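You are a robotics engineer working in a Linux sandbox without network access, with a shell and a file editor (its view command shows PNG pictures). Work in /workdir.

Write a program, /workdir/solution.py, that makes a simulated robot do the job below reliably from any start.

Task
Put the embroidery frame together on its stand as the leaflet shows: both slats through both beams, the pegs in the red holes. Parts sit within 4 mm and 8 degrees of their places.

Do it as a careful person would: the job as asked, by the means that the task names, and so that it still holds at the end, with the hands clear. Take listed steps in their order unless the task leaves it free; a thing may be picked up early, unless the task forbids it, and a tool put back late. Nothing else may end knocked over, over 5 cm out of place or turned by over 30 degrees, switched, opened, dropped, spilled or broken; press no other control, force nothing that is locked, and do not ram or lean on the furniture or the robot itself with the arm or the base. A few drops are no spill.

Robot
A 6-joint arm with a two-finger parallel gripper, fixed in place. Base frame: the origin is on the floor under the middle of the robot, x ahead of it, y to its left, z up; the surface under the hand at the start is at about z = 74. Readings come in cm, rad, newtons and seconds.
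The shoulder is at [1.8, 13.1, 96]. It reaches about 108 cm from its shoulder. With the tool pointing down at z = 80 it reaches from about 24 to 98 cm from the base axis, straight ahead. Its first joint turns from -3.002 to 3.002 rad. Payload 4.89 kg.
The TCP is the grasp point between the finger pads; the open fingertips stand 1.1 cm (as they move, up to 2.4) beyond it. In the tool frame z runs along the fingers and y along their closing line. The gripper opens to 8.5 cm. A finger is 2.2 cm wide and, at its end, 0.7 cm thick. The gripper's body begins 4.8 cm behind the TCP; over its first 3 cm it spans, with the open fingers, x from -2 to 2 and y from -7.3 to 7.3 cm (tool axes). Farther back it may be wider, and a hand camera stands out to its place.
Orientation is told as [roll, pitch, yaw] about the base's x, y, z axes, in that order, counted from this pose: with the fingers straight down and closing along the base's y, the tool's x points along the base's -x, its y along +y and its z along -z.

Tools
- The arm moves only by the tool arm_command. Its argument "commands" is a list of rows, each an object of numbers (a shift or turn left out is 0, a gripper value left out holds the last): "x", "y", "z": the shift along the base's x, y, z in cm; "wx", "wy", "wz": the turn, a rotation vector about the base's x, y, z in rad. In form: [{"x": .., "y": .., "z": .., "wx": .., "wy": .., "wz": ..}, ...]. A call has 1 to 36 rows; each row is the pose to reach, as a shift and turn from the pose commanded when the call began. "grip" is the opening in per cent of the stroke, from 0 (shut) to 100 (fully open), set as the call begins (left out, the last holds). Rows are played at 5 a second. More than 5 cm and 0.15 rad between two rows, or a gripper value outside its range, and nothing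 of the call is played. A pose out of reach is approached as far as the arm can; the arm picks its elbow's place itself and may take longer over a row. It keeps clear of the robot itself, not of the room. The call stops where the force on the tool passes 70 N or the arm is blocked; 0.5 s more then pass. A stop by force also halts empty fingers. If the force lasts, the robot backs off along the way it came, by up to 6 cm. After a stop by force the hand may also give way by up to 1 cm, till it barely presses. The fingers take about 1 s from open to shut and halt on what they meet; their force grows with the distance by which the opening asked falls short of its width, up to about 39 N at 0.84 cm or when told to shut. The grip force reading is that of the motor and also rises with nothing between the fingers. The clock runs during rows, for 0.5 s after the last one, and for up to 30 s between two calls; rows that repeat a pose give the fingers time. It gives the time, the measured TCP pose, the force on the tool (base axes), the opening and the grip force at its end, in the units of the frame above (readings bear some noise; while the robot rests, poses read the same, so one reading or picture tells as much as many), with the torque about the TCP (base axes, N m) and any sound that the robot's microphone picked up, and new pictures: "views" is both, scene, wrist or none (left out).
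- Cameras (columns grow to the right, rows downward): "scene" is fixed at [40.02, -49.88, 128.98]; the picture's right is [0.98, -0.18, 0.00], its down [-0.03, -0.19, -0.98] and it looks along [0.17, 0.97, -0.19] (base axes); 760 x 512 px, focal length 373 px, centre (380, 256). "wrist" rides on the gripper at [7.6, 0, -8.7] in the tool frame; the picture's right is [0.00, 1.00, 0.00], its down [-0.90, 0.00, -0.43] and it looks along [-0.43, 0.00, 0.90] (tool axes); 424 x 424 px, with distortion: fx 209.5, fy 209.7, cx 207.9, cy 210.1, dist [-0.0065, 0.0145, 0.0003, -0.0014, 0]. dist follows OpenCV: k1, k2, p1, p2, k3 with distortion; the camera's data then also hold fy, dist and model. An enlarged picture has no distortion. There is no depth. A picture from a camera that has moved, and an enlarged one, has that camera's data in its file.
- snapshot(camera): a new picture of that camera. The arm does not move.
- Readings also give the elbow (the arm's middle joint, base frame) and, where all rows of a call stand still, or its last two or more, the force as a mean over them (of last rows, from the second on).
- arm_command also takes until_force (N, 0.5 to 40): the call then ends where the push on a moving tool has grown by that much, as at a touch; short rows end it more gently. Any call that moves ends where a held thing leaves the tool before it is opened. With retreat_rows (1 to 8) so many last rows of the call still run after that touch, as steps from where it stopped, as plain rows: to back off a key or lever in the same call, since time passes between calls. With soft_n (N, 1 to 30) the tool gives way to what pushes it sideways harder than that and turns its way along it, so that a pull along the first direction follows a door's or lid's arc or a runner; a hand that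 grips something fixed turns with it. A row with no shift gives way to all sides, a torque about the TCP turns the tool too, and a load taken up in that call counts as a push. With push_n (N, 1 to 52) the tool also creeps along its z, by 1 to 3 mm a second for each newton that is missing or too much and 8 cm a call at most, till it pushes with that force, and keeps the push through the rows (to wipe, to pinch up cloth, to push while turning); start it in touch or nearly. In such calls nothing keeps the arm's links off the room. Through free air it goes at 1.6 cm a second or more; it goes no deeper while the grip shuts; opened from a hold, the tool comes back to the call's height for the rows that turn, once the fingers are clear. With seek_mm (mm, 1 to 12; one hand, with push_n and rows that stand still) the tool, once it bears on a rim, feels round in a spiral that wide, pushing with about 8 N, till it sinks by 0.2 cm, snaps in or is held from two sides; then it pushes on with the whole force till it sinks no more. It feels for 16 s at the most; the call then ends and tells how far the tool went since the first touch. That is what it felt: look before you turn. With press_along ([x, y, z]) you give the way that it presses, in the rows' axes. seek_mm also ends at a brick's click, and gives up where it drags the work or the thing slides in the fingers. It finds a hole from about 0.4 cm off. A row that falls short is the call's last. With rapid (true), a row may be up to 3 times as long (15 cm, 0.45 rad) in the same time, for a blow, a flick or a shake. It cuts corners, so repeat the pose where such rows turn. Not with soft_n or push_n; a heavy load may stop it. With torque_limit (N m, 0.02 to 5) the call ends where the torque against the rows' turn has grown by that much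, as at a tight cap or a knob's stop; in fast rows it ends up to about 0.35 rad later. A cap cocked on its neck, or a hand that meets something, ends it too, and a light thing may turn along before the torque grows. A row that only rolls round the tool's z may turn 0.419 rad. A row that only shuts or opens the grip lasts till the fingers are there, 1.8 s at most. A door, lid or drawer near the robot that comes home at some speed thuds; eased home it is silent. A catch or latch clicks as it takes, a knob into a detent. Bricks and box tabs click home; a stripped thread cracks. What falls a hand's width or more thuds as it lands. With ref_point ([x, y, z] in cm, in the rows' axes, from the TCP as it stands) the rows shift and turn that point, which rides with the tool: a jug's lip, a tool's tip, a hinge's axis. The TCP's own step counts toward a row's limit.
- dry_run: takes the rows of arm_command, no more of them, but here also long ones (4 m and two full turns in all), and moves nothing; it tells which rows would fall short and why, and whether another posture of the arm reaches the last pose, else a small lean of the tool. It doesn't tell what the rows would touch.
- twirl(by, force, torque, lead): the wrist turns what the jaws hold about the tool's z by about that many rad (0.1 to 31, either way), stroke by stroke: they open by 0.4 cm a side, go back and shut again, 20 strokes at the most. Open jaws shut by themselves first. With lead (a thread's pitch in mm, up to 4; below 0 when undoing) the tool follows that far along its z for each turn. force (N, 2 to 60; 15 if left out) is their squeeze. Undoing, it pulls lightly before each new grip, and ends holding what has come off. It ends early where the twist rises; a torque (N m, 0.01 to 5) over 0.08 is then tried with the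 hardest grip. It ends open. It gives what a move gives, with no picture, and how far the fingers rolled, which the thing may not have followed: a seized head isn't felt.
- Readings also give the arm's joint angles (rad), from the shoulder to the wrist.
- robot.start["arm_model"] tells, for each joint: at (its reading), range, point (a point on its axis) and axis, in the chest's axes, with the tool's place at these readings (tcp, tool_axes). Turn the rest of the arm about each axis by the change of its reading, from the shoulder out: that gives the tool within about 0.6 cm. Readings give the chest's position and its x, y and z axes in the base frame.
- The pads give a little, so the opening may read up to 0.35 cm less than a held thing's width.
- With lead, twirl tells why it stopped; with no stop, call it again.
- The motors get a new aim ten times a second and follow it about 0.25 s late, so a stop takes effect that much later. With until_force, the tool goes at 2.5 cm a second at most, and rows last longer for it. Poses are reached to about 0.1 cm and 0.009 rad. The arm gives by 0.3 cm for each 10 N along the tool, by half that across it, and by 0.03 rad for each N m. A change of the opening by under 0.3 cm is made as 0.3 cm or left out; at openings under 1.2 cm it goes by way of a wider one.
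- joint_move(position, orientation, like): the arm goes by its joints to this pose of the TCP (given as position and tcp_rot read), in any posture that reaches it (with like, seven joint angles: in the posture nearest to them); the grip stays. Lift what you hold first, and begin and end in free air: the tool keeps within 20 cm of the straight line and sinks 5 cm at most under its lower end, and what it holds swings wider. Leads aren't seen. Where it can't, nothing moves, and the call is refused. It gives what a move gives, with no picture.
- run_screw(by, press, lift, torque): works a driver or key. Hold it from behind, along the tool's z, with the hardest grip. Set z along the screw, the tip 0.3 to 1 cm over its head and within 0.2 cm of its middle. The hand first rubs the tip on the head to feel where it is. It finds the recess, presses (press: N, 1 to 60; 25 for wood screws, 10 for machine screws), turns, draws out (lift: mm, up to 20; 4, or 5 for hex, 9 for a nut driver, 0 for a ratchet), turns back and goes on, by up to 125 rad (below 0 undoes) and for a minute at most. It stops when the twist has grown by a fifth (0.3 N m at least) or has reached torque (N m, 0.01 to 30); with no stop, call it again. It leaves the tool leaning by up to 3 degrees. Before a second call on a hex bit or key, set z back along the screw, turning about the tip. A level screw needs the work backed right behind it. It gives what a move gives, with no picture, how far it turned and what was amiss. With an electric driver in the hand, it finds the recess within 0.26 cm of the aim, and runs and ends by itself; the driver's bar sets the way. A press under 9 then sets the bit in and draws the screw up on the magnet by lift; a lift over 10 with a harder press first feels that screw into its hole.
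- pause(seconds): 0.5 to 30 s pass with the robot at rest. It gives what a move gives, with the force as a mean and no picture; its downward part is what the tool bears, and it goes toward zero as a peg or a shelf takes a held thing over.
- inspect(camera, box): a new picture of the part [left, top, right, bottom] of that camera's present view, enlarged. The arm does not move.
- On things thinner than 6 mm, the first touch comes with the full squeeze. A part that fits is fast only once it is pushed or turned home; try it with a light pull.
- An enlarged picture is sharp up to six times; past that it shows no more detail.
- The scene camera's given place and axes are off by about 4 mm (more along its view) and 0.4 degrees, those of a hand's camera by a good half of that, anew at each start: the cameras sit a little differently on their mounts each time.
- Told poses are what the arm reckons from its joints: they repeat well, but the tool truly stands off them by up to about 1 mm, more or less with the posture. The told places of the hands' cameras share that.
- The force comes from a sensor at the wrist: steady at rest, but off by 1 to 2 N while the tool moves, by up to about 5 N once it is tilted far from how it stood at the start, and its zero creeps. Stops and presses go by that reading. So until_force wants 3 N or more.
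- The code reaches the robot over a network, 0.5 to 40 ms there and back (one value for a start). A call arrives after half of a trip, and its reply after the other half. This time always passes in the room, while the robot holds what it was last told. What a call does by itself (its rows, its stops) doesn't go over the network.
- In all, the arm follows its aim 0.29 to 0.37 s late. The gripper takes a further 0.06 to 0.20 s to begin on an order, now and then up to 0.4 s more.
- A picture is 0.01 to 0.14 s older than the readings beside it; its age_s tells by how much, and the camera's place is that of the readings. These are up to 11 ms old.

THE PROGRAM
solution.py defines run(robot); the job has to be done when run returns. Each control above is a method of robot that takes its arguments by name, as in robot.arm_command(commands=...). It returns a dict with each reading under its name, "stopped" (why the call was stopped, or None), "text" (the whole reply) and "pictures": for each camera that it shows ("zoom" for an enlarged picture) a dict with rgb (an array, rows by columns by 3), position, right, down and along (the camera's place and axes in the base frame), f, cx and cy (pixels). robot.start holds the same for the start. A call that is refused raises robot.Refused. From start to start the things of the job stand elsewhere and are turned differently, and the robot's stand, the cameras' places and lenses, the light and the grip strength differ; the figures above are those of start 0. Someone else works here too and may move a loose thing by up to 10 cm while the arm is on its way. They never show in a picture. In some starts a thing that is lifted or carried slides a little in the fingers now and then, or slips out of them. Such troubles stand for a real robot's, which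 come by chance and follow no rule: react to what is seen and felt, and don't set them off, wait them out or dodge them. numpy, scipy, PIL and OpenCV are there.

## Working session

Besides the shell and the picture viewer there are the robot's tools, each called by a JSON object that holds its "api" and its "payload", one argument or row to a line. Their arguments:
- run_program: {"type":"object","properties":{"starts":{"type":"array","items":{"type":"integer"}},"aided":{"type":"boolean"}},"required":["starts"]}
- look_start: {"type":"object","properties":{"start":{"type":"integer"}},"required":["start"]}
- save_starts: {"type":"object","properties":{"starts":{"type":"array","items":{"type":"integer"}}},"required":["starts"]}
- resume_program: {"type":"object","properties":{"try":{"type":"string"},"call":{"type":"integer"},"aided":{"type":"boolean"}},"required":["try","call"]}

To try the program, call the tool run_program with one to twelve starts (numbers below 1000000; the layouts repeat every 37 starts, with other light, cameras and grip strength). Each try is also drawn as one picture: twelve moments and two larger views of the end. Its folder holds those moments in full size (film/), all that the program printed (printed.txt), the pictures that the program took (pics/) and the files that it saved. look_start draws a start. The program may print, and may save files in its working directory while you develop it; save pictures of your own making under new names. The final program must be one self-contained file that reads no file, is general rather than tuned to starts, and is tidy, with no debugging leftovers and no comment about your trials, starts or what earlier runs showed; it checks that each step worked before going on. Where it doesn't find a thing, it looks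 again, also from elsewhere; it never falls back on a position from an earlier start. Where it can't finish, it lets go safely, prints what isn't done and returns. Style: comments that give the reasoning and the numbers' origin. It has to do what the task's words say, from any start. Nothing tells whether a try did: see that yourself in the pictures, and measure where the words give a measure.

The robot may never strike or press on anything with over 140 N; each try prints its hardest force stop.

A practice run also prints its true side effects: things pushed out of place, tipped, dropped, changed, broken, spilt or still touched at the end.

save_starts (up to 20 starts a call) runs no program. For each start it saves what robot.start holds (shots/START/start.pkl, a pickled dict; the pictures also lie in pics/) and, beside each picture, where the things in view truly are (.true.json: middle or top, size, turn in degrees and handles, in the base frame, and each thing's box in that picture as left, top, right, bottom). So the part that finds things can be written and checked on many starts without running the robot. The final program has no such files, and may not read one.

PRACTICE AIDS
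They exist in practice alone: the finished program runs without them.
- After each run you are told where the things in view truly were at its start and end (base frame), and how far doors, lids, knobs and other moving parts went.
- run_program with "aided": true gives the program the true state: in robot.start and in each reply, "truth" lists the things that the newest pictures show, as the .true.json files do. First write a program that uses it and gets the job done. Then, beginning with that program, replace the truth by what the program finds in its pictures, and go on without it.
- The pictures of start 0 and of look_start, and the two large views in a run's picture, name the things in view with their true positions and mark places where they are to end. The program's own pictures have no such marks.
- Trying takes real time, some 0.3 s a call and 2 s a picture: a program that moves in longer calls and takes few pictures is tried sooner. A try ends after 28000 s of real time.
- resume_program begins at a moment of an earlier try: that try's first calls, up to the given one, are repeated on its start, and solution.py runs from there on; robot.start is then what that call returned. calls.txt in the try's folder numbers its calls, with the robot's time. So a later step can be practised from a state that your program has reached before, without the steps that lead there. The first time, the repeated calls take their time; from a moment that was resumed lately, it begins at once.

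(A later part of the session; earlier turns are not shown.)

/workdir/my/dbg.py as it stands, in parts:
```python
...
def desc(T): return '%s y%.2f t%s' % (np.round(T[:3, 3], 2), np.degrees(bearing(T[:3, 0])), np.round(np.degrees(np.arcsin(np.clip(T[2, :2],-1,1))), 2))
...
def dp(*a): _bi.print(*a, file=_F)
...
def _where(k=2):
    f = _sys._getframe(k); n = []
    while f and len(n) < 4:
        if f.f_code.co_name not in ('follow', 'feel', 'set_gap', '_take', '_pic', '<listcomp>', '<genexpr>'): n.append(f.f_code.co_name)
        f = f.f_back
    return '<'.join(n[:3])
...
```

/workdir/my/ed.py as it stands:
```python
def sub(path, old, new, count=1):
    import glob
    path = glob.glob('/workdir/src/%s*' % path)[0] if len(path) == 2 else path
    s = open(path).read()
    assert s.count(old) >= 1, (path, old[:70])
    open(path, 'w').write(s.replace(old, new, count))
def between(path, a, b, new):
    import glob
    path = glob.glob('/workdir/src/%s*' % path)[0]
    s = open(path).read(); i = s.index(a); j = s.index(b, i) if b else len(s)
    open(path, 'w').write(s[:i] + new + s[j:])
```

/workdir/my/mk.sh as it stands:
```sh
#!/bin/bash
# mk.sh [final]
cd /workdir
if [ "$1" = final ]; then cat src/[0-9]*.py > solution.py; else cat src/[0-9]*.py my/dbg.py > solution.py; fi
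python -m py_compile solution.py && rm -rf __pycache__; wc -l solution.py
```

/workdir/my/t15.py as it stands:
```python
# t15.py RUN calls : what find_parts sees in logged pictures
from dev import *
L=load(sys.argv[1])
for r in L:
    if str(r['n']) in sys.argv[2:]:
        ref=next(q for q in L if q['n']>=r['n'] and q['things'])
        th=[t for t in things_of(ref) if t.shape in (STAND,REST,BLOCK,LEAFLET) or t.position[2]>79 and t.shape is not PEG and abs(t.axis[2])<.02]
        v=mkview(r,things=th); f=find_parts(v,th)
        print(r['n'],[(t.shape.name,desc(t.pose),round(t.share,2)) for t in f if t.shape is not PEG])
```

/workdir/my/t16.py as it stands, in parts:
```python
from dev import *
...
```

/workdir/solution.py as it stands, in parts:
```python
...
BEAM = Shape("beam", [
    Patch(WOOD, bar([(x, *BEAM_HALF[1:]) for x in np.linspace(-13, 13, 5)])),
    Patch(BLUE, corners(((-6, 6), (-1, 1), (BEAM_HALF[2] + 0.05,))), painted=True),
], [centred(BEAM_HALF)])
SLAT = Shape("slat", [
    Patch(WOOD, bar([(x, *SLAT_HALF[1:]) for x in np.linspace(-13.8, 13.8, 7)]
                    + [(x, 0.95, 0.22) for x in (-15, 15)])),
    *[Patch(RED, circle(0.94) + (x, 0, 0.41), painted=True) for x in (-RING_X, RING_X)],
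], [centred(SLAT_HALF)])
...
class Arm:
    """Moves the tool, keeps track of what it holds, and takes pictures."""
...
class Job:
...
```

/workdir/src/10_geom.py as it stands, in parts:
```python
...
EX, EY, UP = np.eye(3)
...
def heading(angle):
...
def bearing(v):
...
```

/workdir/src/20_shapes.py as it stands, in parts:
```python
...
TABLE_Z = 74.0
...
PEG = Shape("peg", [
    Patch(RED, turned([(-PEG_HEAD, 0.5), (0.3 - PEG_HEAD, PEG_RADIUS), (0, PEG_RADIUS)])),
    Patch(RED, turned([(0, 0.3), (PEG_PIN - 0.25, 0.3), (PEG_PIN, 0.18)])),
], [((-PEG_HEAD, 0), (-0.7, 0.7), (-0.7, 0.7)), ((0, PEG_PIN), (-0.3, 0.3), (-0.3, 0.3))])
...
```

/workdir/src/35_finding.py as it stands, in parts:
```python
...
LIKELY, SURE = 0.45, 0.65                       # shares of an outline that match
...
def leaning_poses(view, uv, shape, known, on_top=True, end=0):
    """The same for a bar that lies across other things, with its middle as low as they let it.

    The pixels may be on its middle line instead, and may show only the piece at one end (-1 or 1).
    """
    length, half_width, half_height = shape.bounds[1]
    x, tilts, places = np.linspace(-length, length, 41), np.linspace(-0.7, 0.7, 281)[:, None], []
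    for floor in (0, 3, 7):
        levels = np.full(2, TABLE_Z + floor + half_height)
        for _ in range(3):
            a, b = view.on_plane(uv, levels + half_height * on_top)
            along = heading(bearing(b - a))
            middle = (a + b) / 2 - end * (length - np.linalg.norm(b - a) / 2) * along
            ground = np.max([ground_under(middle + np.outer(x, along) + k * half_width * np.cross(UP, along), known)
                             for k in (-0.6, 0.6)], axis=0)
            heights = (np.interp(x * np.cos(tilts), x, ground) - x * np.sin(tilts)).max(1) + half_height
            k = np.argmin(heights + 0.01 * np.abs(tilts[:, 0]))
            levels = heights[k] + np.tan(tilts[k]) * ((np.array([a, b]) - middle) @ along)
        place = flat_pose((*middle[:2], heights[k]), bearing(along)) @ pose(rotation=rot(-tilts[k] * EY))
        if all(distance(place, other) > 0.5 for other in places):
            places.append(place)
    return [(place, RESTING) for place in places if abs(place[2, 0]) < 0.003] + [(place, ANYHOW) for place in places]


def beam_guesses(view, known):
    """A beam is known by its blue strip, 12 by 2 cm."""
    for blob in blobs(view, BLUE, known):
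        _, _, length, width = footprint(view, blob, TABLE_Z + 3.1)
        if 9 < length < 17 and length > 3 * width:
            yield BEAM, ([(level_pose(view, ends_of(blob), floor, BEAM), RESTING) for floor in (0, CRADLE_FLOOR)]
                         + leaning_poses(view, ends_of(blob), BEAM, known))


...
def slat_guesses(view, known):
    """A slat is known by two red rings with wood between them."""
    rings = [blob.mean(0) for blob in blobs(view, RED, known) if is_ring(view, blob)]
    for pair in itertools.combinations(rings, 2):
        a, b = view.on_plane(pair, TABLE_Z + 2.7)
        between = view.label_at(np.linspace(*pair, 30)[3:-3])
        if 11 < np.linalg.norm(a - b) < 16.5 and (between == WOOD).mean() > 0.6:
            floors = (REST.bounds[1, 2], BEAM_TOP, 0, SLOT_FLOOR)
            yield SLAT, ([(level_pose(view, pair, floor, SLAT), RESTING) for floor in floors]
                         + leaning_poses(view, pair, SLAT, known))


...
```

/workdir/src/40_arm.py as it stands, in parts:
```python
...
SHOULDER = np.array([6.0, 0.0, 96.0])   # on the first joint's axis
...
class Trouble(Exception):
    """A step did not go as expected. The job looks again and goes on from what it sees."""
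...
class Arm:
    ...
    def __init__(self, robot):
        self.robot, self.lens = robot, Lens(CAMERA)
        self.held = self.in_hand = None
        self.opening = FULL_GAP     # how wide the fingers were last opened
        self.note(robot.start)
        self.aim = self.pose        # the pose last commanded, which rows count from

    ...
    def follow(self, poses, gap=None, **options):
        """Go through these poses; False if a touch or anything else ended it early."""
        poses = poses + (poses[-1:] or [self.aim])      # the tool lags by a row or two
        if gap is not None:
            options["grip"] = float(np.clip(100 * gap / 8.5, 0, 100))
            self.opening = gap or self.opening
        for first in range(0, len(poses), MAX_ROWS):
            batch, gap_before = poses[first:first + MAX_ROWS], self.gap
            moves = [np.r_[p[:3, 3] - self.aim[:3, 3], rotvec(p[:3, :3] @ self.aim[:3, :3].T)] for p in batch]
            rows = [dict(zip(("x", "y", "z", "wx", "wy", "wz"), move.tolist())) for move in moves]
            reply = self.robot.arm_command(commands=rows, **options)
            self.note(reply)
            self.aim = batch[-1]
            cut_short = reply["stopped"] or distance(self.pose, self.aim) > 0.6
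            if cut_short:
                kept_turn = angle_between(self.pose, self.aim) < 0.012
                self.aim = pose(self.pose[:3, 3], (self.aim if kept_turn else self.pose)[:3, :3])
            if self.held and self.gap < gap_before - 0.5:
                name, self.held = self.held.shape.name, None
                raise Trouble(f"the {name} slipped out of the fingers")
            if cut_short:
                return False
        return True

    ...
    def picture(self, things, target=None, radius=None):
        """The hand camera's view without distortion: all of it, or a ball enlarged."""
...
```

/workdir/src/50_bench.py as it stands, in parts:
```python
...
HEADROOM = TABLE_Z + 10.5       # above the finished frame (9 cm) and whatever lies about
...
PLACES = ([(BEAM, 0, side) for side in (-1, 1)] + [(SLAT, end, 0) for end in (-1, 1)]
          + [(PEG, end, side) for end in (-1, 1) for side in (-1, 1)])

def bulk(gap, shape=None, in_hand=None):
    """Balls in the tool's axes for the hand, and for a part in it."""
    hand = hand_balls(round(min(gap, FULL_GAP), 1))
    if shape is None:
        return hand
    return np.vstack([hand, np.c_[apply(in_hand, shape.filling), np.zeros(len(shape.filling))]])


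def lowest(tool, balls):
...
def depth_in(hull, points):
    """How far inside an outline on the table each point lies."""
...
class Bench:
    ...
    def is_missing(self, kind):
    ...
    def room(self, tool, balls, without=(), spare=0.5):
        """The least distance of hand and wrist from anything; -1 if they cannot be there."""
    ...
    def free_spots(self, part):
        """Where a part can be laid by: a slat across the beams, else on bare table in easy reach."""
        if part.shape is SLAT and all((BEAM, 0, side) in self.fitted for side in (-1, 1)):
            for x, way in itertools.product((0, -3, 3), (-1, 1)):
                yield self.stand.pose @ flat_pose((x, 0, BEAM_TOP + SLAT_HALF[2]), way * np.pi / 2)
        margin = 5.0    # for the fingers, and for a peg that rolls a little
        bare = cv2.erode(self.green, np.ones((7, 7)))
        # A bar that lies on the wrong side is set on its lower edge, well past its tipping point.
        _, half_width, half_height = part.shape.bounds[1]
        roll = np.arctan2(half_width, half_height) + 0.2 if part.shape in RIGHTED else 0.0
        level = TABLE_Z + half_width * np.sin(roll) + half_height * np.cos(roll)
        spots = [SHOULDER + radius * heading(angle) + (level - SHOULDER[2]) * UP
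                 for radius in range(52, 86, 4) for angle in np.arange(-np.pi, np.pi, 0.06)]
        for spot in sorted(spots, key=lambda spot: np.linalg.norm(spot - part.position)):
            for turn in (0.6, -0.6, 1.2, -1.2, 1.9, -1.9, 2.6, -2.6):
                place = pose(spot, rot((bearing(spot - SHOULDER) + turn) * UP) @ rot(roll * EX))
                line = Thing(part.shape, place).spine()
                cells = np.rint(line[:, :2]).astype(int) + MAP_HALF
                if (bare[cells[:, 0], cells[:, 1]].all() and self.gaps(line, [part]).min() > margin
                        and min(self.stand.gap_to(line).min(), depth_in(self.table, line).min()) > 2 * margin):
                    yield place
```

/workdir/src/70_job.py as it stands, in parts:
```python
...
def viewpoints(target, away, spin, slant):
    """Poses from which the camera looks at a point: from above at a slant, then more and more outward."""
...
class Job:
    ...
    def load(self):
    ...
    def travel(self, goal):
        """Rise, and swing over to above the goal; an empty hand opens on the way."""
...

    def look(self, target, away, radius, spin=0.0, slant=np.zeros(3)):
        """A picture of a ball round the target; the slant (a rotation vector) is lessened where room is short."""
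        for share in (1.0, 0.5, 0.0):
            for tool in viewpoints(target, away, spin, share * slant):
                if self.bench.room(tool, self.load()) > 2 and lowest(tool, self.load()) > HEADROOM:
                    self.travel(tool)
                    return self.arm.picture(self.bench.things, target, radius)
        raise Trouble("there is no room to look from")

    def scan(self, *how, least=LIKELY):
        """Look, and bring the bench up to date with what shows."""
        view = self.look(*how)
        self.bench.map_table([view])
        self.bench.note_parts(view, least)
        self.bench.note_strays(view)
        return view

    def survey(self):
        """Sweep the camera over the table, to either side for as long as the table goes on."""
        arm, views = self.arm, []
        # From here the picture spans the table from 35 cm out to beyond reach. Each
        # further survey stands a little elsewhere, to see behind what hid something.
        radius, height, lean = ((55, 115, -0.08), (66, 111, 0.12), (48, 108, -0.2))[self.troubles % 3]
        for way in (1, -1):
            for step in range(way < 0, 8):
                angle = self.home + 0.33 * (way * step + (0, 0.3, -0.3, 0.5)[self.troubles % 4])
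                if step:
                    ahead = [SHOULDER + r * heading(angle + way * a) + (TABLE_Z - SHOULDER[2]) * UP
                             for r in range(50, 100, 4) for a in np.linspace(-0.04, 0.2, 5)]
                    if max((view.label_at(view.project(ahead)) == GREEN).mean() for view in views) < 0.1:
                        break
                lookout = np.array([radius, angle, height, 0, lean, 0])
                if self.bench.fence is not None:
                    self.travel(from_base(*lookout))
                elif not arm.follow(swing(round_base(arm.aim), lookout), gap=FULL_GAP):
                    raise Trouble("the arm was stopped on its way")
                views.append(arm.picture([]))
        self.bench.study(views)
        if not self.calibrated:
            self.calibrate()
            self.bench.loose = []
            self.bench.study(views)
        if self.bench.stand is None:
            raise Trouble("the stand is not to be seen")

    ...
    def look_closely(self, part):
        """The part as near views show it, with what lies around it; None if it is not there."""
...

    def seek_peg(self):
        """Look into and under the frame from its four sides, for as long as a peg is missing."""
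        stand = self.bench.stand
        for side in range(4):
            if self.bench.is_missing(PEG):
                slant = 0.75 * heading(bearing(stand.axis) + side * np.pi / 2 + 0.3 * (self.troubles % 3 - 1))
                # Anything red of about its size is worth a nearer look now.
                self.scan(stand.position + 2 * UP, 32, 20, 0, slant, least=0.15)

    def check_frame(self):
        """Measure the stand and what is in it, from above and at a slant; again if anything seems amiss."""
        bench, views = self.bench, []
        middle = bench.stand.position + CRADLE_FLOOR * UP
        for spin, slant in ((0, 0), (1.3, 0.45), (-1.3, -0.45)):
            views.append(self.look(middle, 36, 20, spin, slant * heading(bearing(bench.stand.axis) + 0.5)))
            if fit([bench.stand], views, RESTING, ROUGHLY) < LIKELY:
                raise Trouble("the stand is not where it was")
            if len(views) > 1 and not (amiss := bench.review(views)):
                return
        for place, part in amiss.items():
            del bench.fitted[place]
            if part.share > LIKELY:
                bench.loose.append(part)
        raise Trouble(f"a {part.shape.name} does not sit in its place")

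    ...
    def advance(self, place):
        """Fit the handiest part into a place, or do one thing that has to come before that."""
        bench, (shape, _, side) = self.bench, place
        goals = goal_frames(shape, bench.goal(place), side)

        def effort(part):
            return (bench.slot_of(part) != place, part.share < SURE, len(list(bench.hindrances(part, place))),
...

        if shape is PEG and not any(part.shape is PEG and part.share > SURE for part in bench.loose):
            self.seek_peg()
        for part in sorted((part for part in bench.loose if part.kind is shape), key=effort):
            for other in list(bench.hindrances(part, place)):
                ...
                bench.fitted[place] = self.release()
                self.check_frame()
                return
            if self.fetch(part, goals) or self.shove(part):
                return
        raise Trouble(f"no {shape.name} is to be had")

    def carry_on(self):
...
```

View /workdir/my/s.png

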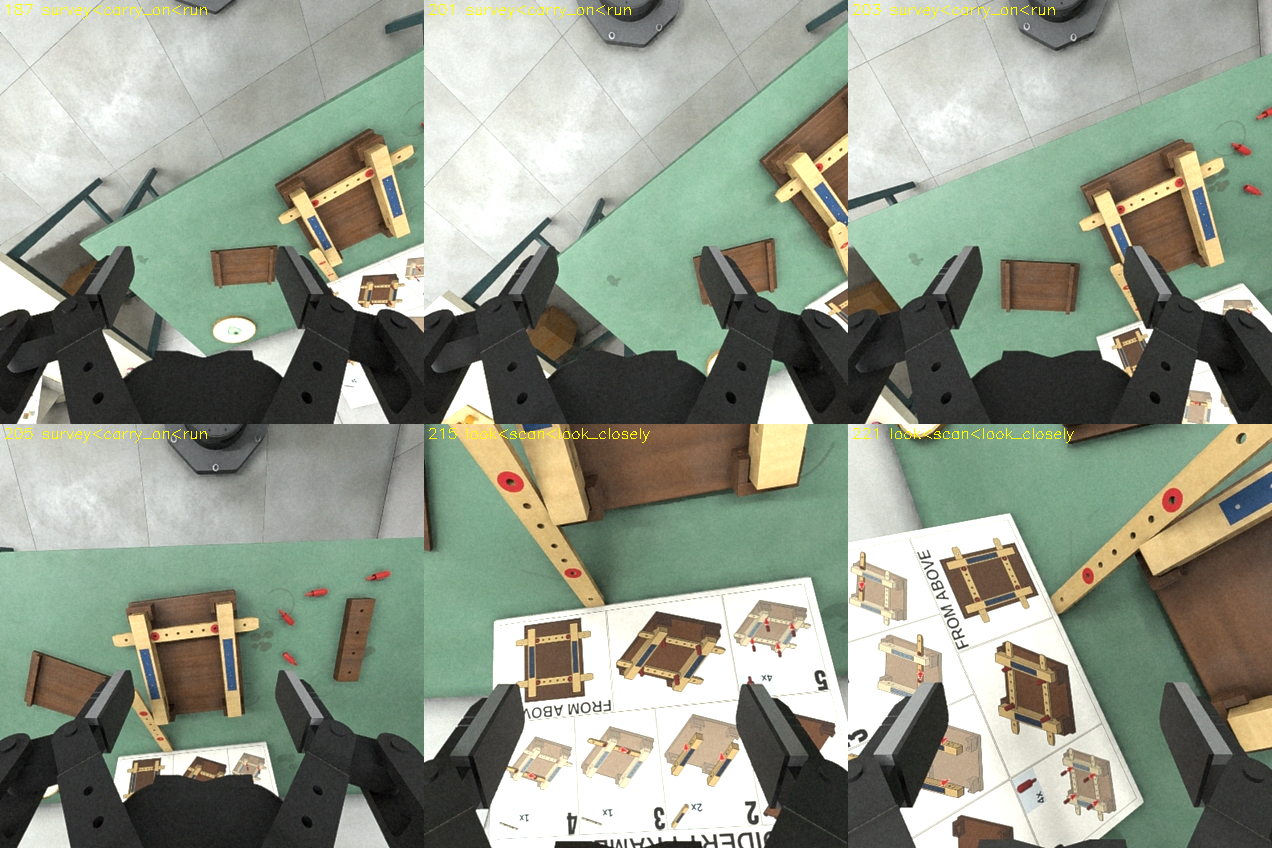

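```bash
cd /workdir; cat > /tmp/e.py <<'EOF'
import sys; sys.path.insert(0,'my')
from ed import *
sub('35', '''    for floor in (0, 3, 7):
        levels = np.full(2, TABLE_Z + floor + half_height)
''', '''    for floors in ((0, 0), (3, 3), (7, 7), (2, 7), (7, 2)):     # first guesses for the two pixels
        levels = TABLE_Z + half_height + np.array(floors)
''')
sub('35', '''        if 11 < np.linalg.norm(a - b) < 16.5 and''', '''        if 8 < np.linalg.norm(a - b) < 18 and''')
sub('35', '''        if 9 < length < 17 and length > 3 * width:''', '''        if 8 < length < 18 and length > 3 * width:''')
EOF
python /tmp/e.py; my/mk.sh; cd my;  python t16.py 022_start44 197 205 215;  python t15.py 022_start44 187 189 191 193 195 197 199 201 203 205 207 209 211 215 221
```

```text
1982 solution.py
197 [(array([413.,  93.]), 398, False), (array([419., 187.]), 158, np.False_), (array([ 95., 331.]), 203, np.True_), (array([136., 406.]), 112, np.True_)]
   9.905116368128386 0.9583333333333334
     [87.03 56.86 76.3 ] y64.24 t[0. 0.] -> [87.62 57.96 76.3 ] y64.98 t[-0. -0.] 0.48 True
     [83.44 55.54 81.5 ] y64.24 t[0. 0.] -> [84.09 57.19 81.5 ] y64.37 t[-0. -0.] 0.5 True
     [88.34 57.34 74.4 ] y64.24 t[0. 0.] -> [88.51 57.34 74.4 ] y65.56 t[ 0. -0.] 0.3 True
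     [84.78 56.04 79.55] y64.24 t[0. 0.] -> [85.47 57.44 79.55] y63.03 t[-0. -0.] 0.48 True
     [83.44 55.54 81.5 ] y64.24 t[0. 0.] -> [84.09 57.19 81.5 ] y64.37 t[-0. -0.] 0.5 True
     [84.75 56.02 79.6 ] y64.24 t[0. 0.] -> [85.44 57.42 79.6 ] y63.02 t[-0. -0.] 0.48 True
     [86.93 56.81 76.98] y65.09 t[9.74 0.  ] -> [85.36 56.38 78.81] y53.48 t[-19.85   0.02] 0.82 True
     [83.44 55.54 81.5 ] y64.24 t[0. 0.] -> [84.79 56.19 79.63] y52.91 t[-21.04   0.9 ] 0.97 True
     [84.75 56.02 79.6 ] y64.24 t[0. 0.] -> [84.9  56.23 79.47] y53.04 t[-20.78   0.66] 0.96 True
     [83.93 55.96 80.98] y52.01 t[-25.78   0.  ] -> [84.75 56.18 79.69] y52.82 t[-21.18   1.56] 0.97 True
205 [(array([379., 151.]), 111, False), (array([318., 168.]), 95, False), (array([287., 194.]), 82, False), (array([289., 234.]), 69, False), (array([143., 289.]), 16, np.True_)]
215 [(array([86., 57.]), 381, np.True_), (array([149., 149.]), 111, np.True_)]
   10.877894473736951 0.9583333333333334
     [86.73 56.39 76.3 ] y63.56 t[0. 0.] -> [87.15 56.98 76.3 ] y64.69 t[-0. -0.] 0.44 True
     [83.63 55.72 81.5 ] y63.56 t[0. 0.] -> [84.18 57.19 81.5 ] y64.69 t[-0. -0.] 0.34 True
     [87.87 56.63 74.4 ] y63.56 t[0. 0.] -> [88.19 56.84 74.4 ] y64.77 t[-0. -0.] 0.41 True
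     [84.79 55.97 79.55] y63.56 t[0. 0.] -> [84.85 56.17 79.55] y64.77 t[-0. -0.] 0.17 True
     [84.76 55.97 79.6 ] y63.56 t[0. 0.] -> [84.98 56.5  79.6 ] y64.75 t[-0.  0.] 0.17 True
     [87.06 56.4  76.7 ] y65.70 t[8.59 0.  ] -> [85.21 56.29 79.05] y53.52 t[-19.96  -0.27] 0.93 True
     [86.43 56.2  75.69] y67.92 t[4.87 0.  ] -> [85.23 56.29 79.01] y53.56 t[-19.91  -0.49] 0.94 True
     [84.76 55.97 79.6 ] y63.56 t[0. 0.] -> [85.02 56.26 79.36] y53.16 t[-20.64   0.45] 0.93 True
187 []
189 []
191 []
193 []
195 []
197 [('slat', '[84.79 56.19 79.63] y52.91 t[-21.04   0.9 ]', np.float64(0.89))]
199 []
201 []
203 []
205 []
207 []
209 []
211 [('slat', '[85.03 56.2  79.35] y53.03 t[-20.65   0.48]', np.float64(0.89))]
215 [('slat', '[85.23 56.29 79.01] y53.56 t[-19.91  -0.49]', np.float64(0.86))]
221 [('slat', '[85.2  56.18 78.76] y53.59 t[-18.86  -1.79]', np.float64(0.79))]
```

```bash
cd /workdir; cat > /tmp/e.py <<'EOF'
import sys; sys.path.insert(0,'my')
from ed import *
sub('40', '''        self.held = self.in_hand = None
''', '''        self.held = self.in_hand = self.dropped = None
''')
sub('40', '''                name, self.held = self.held.shape.name, None
                raise Trouble(f"the {name} slipped out of the fingers")
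''', '''                self.dropped, self.held = self.held, None
                raise Trouble(f"the {self.dropped.shape.name} slipped out of the fingers")
''')
between('70', '    def seek_peg(self):', '    def check_frame(self):', '''    def seek(self, kind, first):
        """While a part is missing, look from nearer: at a first place, into and under the frame, all over the table."""
        bench, stand, turn = self.bench, self.bench.stand, 0.3 * (self.troubles % 3 - 1)
        sights = [(first * (1, 1, 0) + TABLE_Z * UP, 34, 26, turn)]
        sights += [(stand.position + 2 * UP, 32, 20, 0, 0.75 * heading(bearing(stand.axis) + turn + side * np.pi / 2))
                   for side in range(4)]
        sights += [(spot, 34, 26, turn) for spot in bench.lookouts(first)]
        for sight in sights:
            if bench.is_missing(kind):
                with contextlib.suppress(NoRoom):
                    # Anything red of about a peg's size is worth a nearer look now.
                    for part in self.scan(*sight, least=0.15 if kind is PEG else LIKELY):
                        if part.kind is kind and part.share < SURE and part in bench.loose:
                            self.look_closely(part)

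''')
EOF
grep -n "self.scan\|\.scan(" src/*.py
```

```text
src/70_job.py:118:            view = self.scan(part.position, away, radius, spin)
src/70_job.py:146:                self.scan(stand.position + 2 * UP, 32, 20, 0, slant, least=0.15)
src/70_job.py:226:            self.scan(spot[:3, 3], 34, 24)
src/70_job.py:388:            self.scan(part.position + (end - start)[:3, 3] / 2, 30, 24)
```

```bash
cd /workdir; cat > /tmp/e.py <<'EOF'
import sys; sys.path.insert(0,'my')
from ed import *
sub('40', '''        self.held = self.in_hand = None
''', '''        self.held = self.in_hand = self.dropped = None
''')
sub('40', '''                name, self.held = self.held.shape.name, None
                raise Trouble(f"the {name} slipped out of the fingers")
''', '''                self.dropped, self.held = self.held, None
                raise Trouble(f"the {self.dropped.shape.name} slipped out of the fingers")
''')
between('70', '    def look(self, target', '    def scan(self', '''    def viewpoint(self, target, away, spin=0.0, slant=np.zeros(3)):
        """A free pose to look from, or None; the slant (a rotation vector) is lessened where room is short."""
        return next((tool for share in (1.0, 0.5, 0.0) for tool in viewpoints(target, away, spin, share * slant)
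                     if self.bench.room(tool, self.load()) > 2 and lowest(tool, self.load()) > HEADROOM), None)

    def look(self, target, away, radius, *how):
        """A picture of a ball round the target."""
        tool = self.viewpoint(target, away, *how)
        if tool is None:
            raise Trouble("there is no room to look from")
        self.travel(tool)
        return self.arm.picture(self.bench.things, target, radius)

''')
between('70', '    def seek_peg(self):', '    def check_frame(self):', '''    def seek(self, kind, likely):
        """While a part is missing, look from nearer: at a likely place, into the frame, all over the table."""
        bench, stand, turn = self.bench, self.bench.stand, 0.3 * (self.troubles % 3 - 1)
        spots = [on_table(radius, angle) for radius in (55, 80) for angle in np.arange(-np.pi, np.pi, 0.3) + turn / 3]
        spots = sorted((spot for spot in spots if depth_in(bench.table, spot[None])[0] > -5),
                       key=lambda spot: np.linalg.norm(spot - likely))
        sights = [(spot, turn) for spot in [likely * (1, 1, 0) + TABLE_Z * UP] + spots]
        sights[1:1] = [(stand.position + 2 * UP, 0, 0.75 * heading(bearing(stand.axis) + turn + side * np.pi / 2))
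                       for side in range(4)]
        for target, *how in sights:
            if bench.is_missing(kind) and self.viewpoint(target, 33, *how) is not None:
                # Anything red of about a peg's size is worth a closer look now.
                self.scan(target, 33, 24, *how, least=0.15 if kind is PEG else LIKELY)
                for part in list(bench.loose):
                    if part.kind is kind and part.share < SURE and part in bench.loose:
                        self.look_closely(part)

''')
sub('70', '''        if shape is PEG and not any(part.shape is PEG and part.share > SURE for part in bench.loose):
            self.seek_peg()
''', '''        if not any(part.kind is shape for part in bench.loose):
            self.seek(shape, bench.stand.position)
''')
sub('70', '''        self.check_frame()
        for place in PLACES:
''', '''        self.check_frame()
        dropped, self.arm.dropped = self.arm.dropped, None
        if dropped:     # unseen, it might lie in the way
            self.seek(dropped.kind, dropped.position)
        for place in PLACES:
''')
sub('70', '''                    ahead = [SHOULDER + r * heading(angle + way * a) + (TABLE_Z - SHOULDER[2]) * UP
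                             for r in range(50, 100, 4) for a in np.linspace(-0.04, 0.2, 5)]
''', '''                    ahead = [on_table(r, angle + way * a) for r in range(50, 100, 4) for a in np.linspace(-0.04, 0.2, 5)]
''')
sub('50', '''        level = TABLE_Z + half_width * np.sin(roll) + half_height * np.cos(roll)
        spots = [SHOULDER + radius * heading(angle) + (level - SHOULDER[2]) * UP
                 for radius in range(52, 86, 4) for angle in np.arange(-np.pi, np.pi, 0.06)]
''', '''        level = half_width * np.sin(roll) + half_height * np.cos(roll)
        spots = [on_table(radius, angle) + level * UP
                 for radius in range(52, 86, 4) for angle in np.arange(-np.pi, np.pi, 0.06)]
''')
sub('50', '''def bulk(gap,''', '''def on_table(radius, angle):
    """A point at the table's level, by its distance and bearing from the arm's base."""
    return SHOULDER + radius * heading(angle) + (TABLE_Z - SHOULDER[2]) * UP


def bulk(gap,''')
EOF
python /tmp/e.py; my/mk.sh; grep -n "is_missing" src/*.py
```

```text
2001 solution.py
src/50_bench.py:99:    def is_missing(self, kind):
src/50_bench.py:105:        missing = [kind for kind in (BEAM, SLAT) if self.is_missing(kind)]
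src/70_job.py:152:            if bench.is_missing(kind) and self.viewpoint(target, 33, *how) is not None:
```

```bash
cd /workdir; cat > my/gremlin.py <<'EOF'

# ---- development only: extra drops at random moments ----
_rng = np.random.default_rng()
_G = dict(rows=None, left=5)
_P = {BEAM: 0.5, SLAT: 0.5, PEG: 0.25}
_close_on = Job.close_on
def _gclose(self, part, hold):
    _close_on(self, part, hold)
    _G['rows'] = int(_rng.uniform(12, 95)) if _G['left'] and _rng.random() < _P.get(part.shape, 0) else None
Job.close_on = _gclose
_follow = Arm.follow
def _gfollow(self, poses, gap=None, **options):
    if self.held and _G['rows'] is not None:
        if len(poses) > _G['rows'] >= 0:
            k, _G['rows'] = _G['rows'], None
            _G['left'] -= 1
            _follow(self, poses[:k + 1], gap, **options)
            self.dropped, self.held = self.held, None
            dp('== GREMLIN drops', self.dropped.shape.name, desc(self.dropped.pose))
            op = self.opening
            _follow(self, [self.aim], min(self.gap + 2.0, 8.5)); _follow(self, [self.aim], 0); self.opening = op
            raise Trouble('the %s was dropped on purpose' % self.dropped.shape.name)
        _G['rows'] = max(_G['rows'] - len(poses) - 4, 0)
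    return _follow(self, poses, gap, **options)
Arm.follow = _gfollow
MAX_TROUBLES = 12
EOF
cat > my/mk.sh <<'EOF'
#!/bin/bash
# mk.sh [final | extra.py]
cd /workdir
if [ "$1" = final ]; then cat src/[0-9]*.py > solution.py; else cat src/[0-9]*.py my/dbg.py ${1:+my/$1} > solution.py; fi
python -m py_compile solution.py && rm -rf __pycache__; wc -l solution.py
EOF
sed -i "s/'_take', '_pic',/'_take', '_pic', '_gfollow', '_gclose',/" my/dbg.py; my/mk.sh gremlin.py
```

```text
2027 solution.py
```

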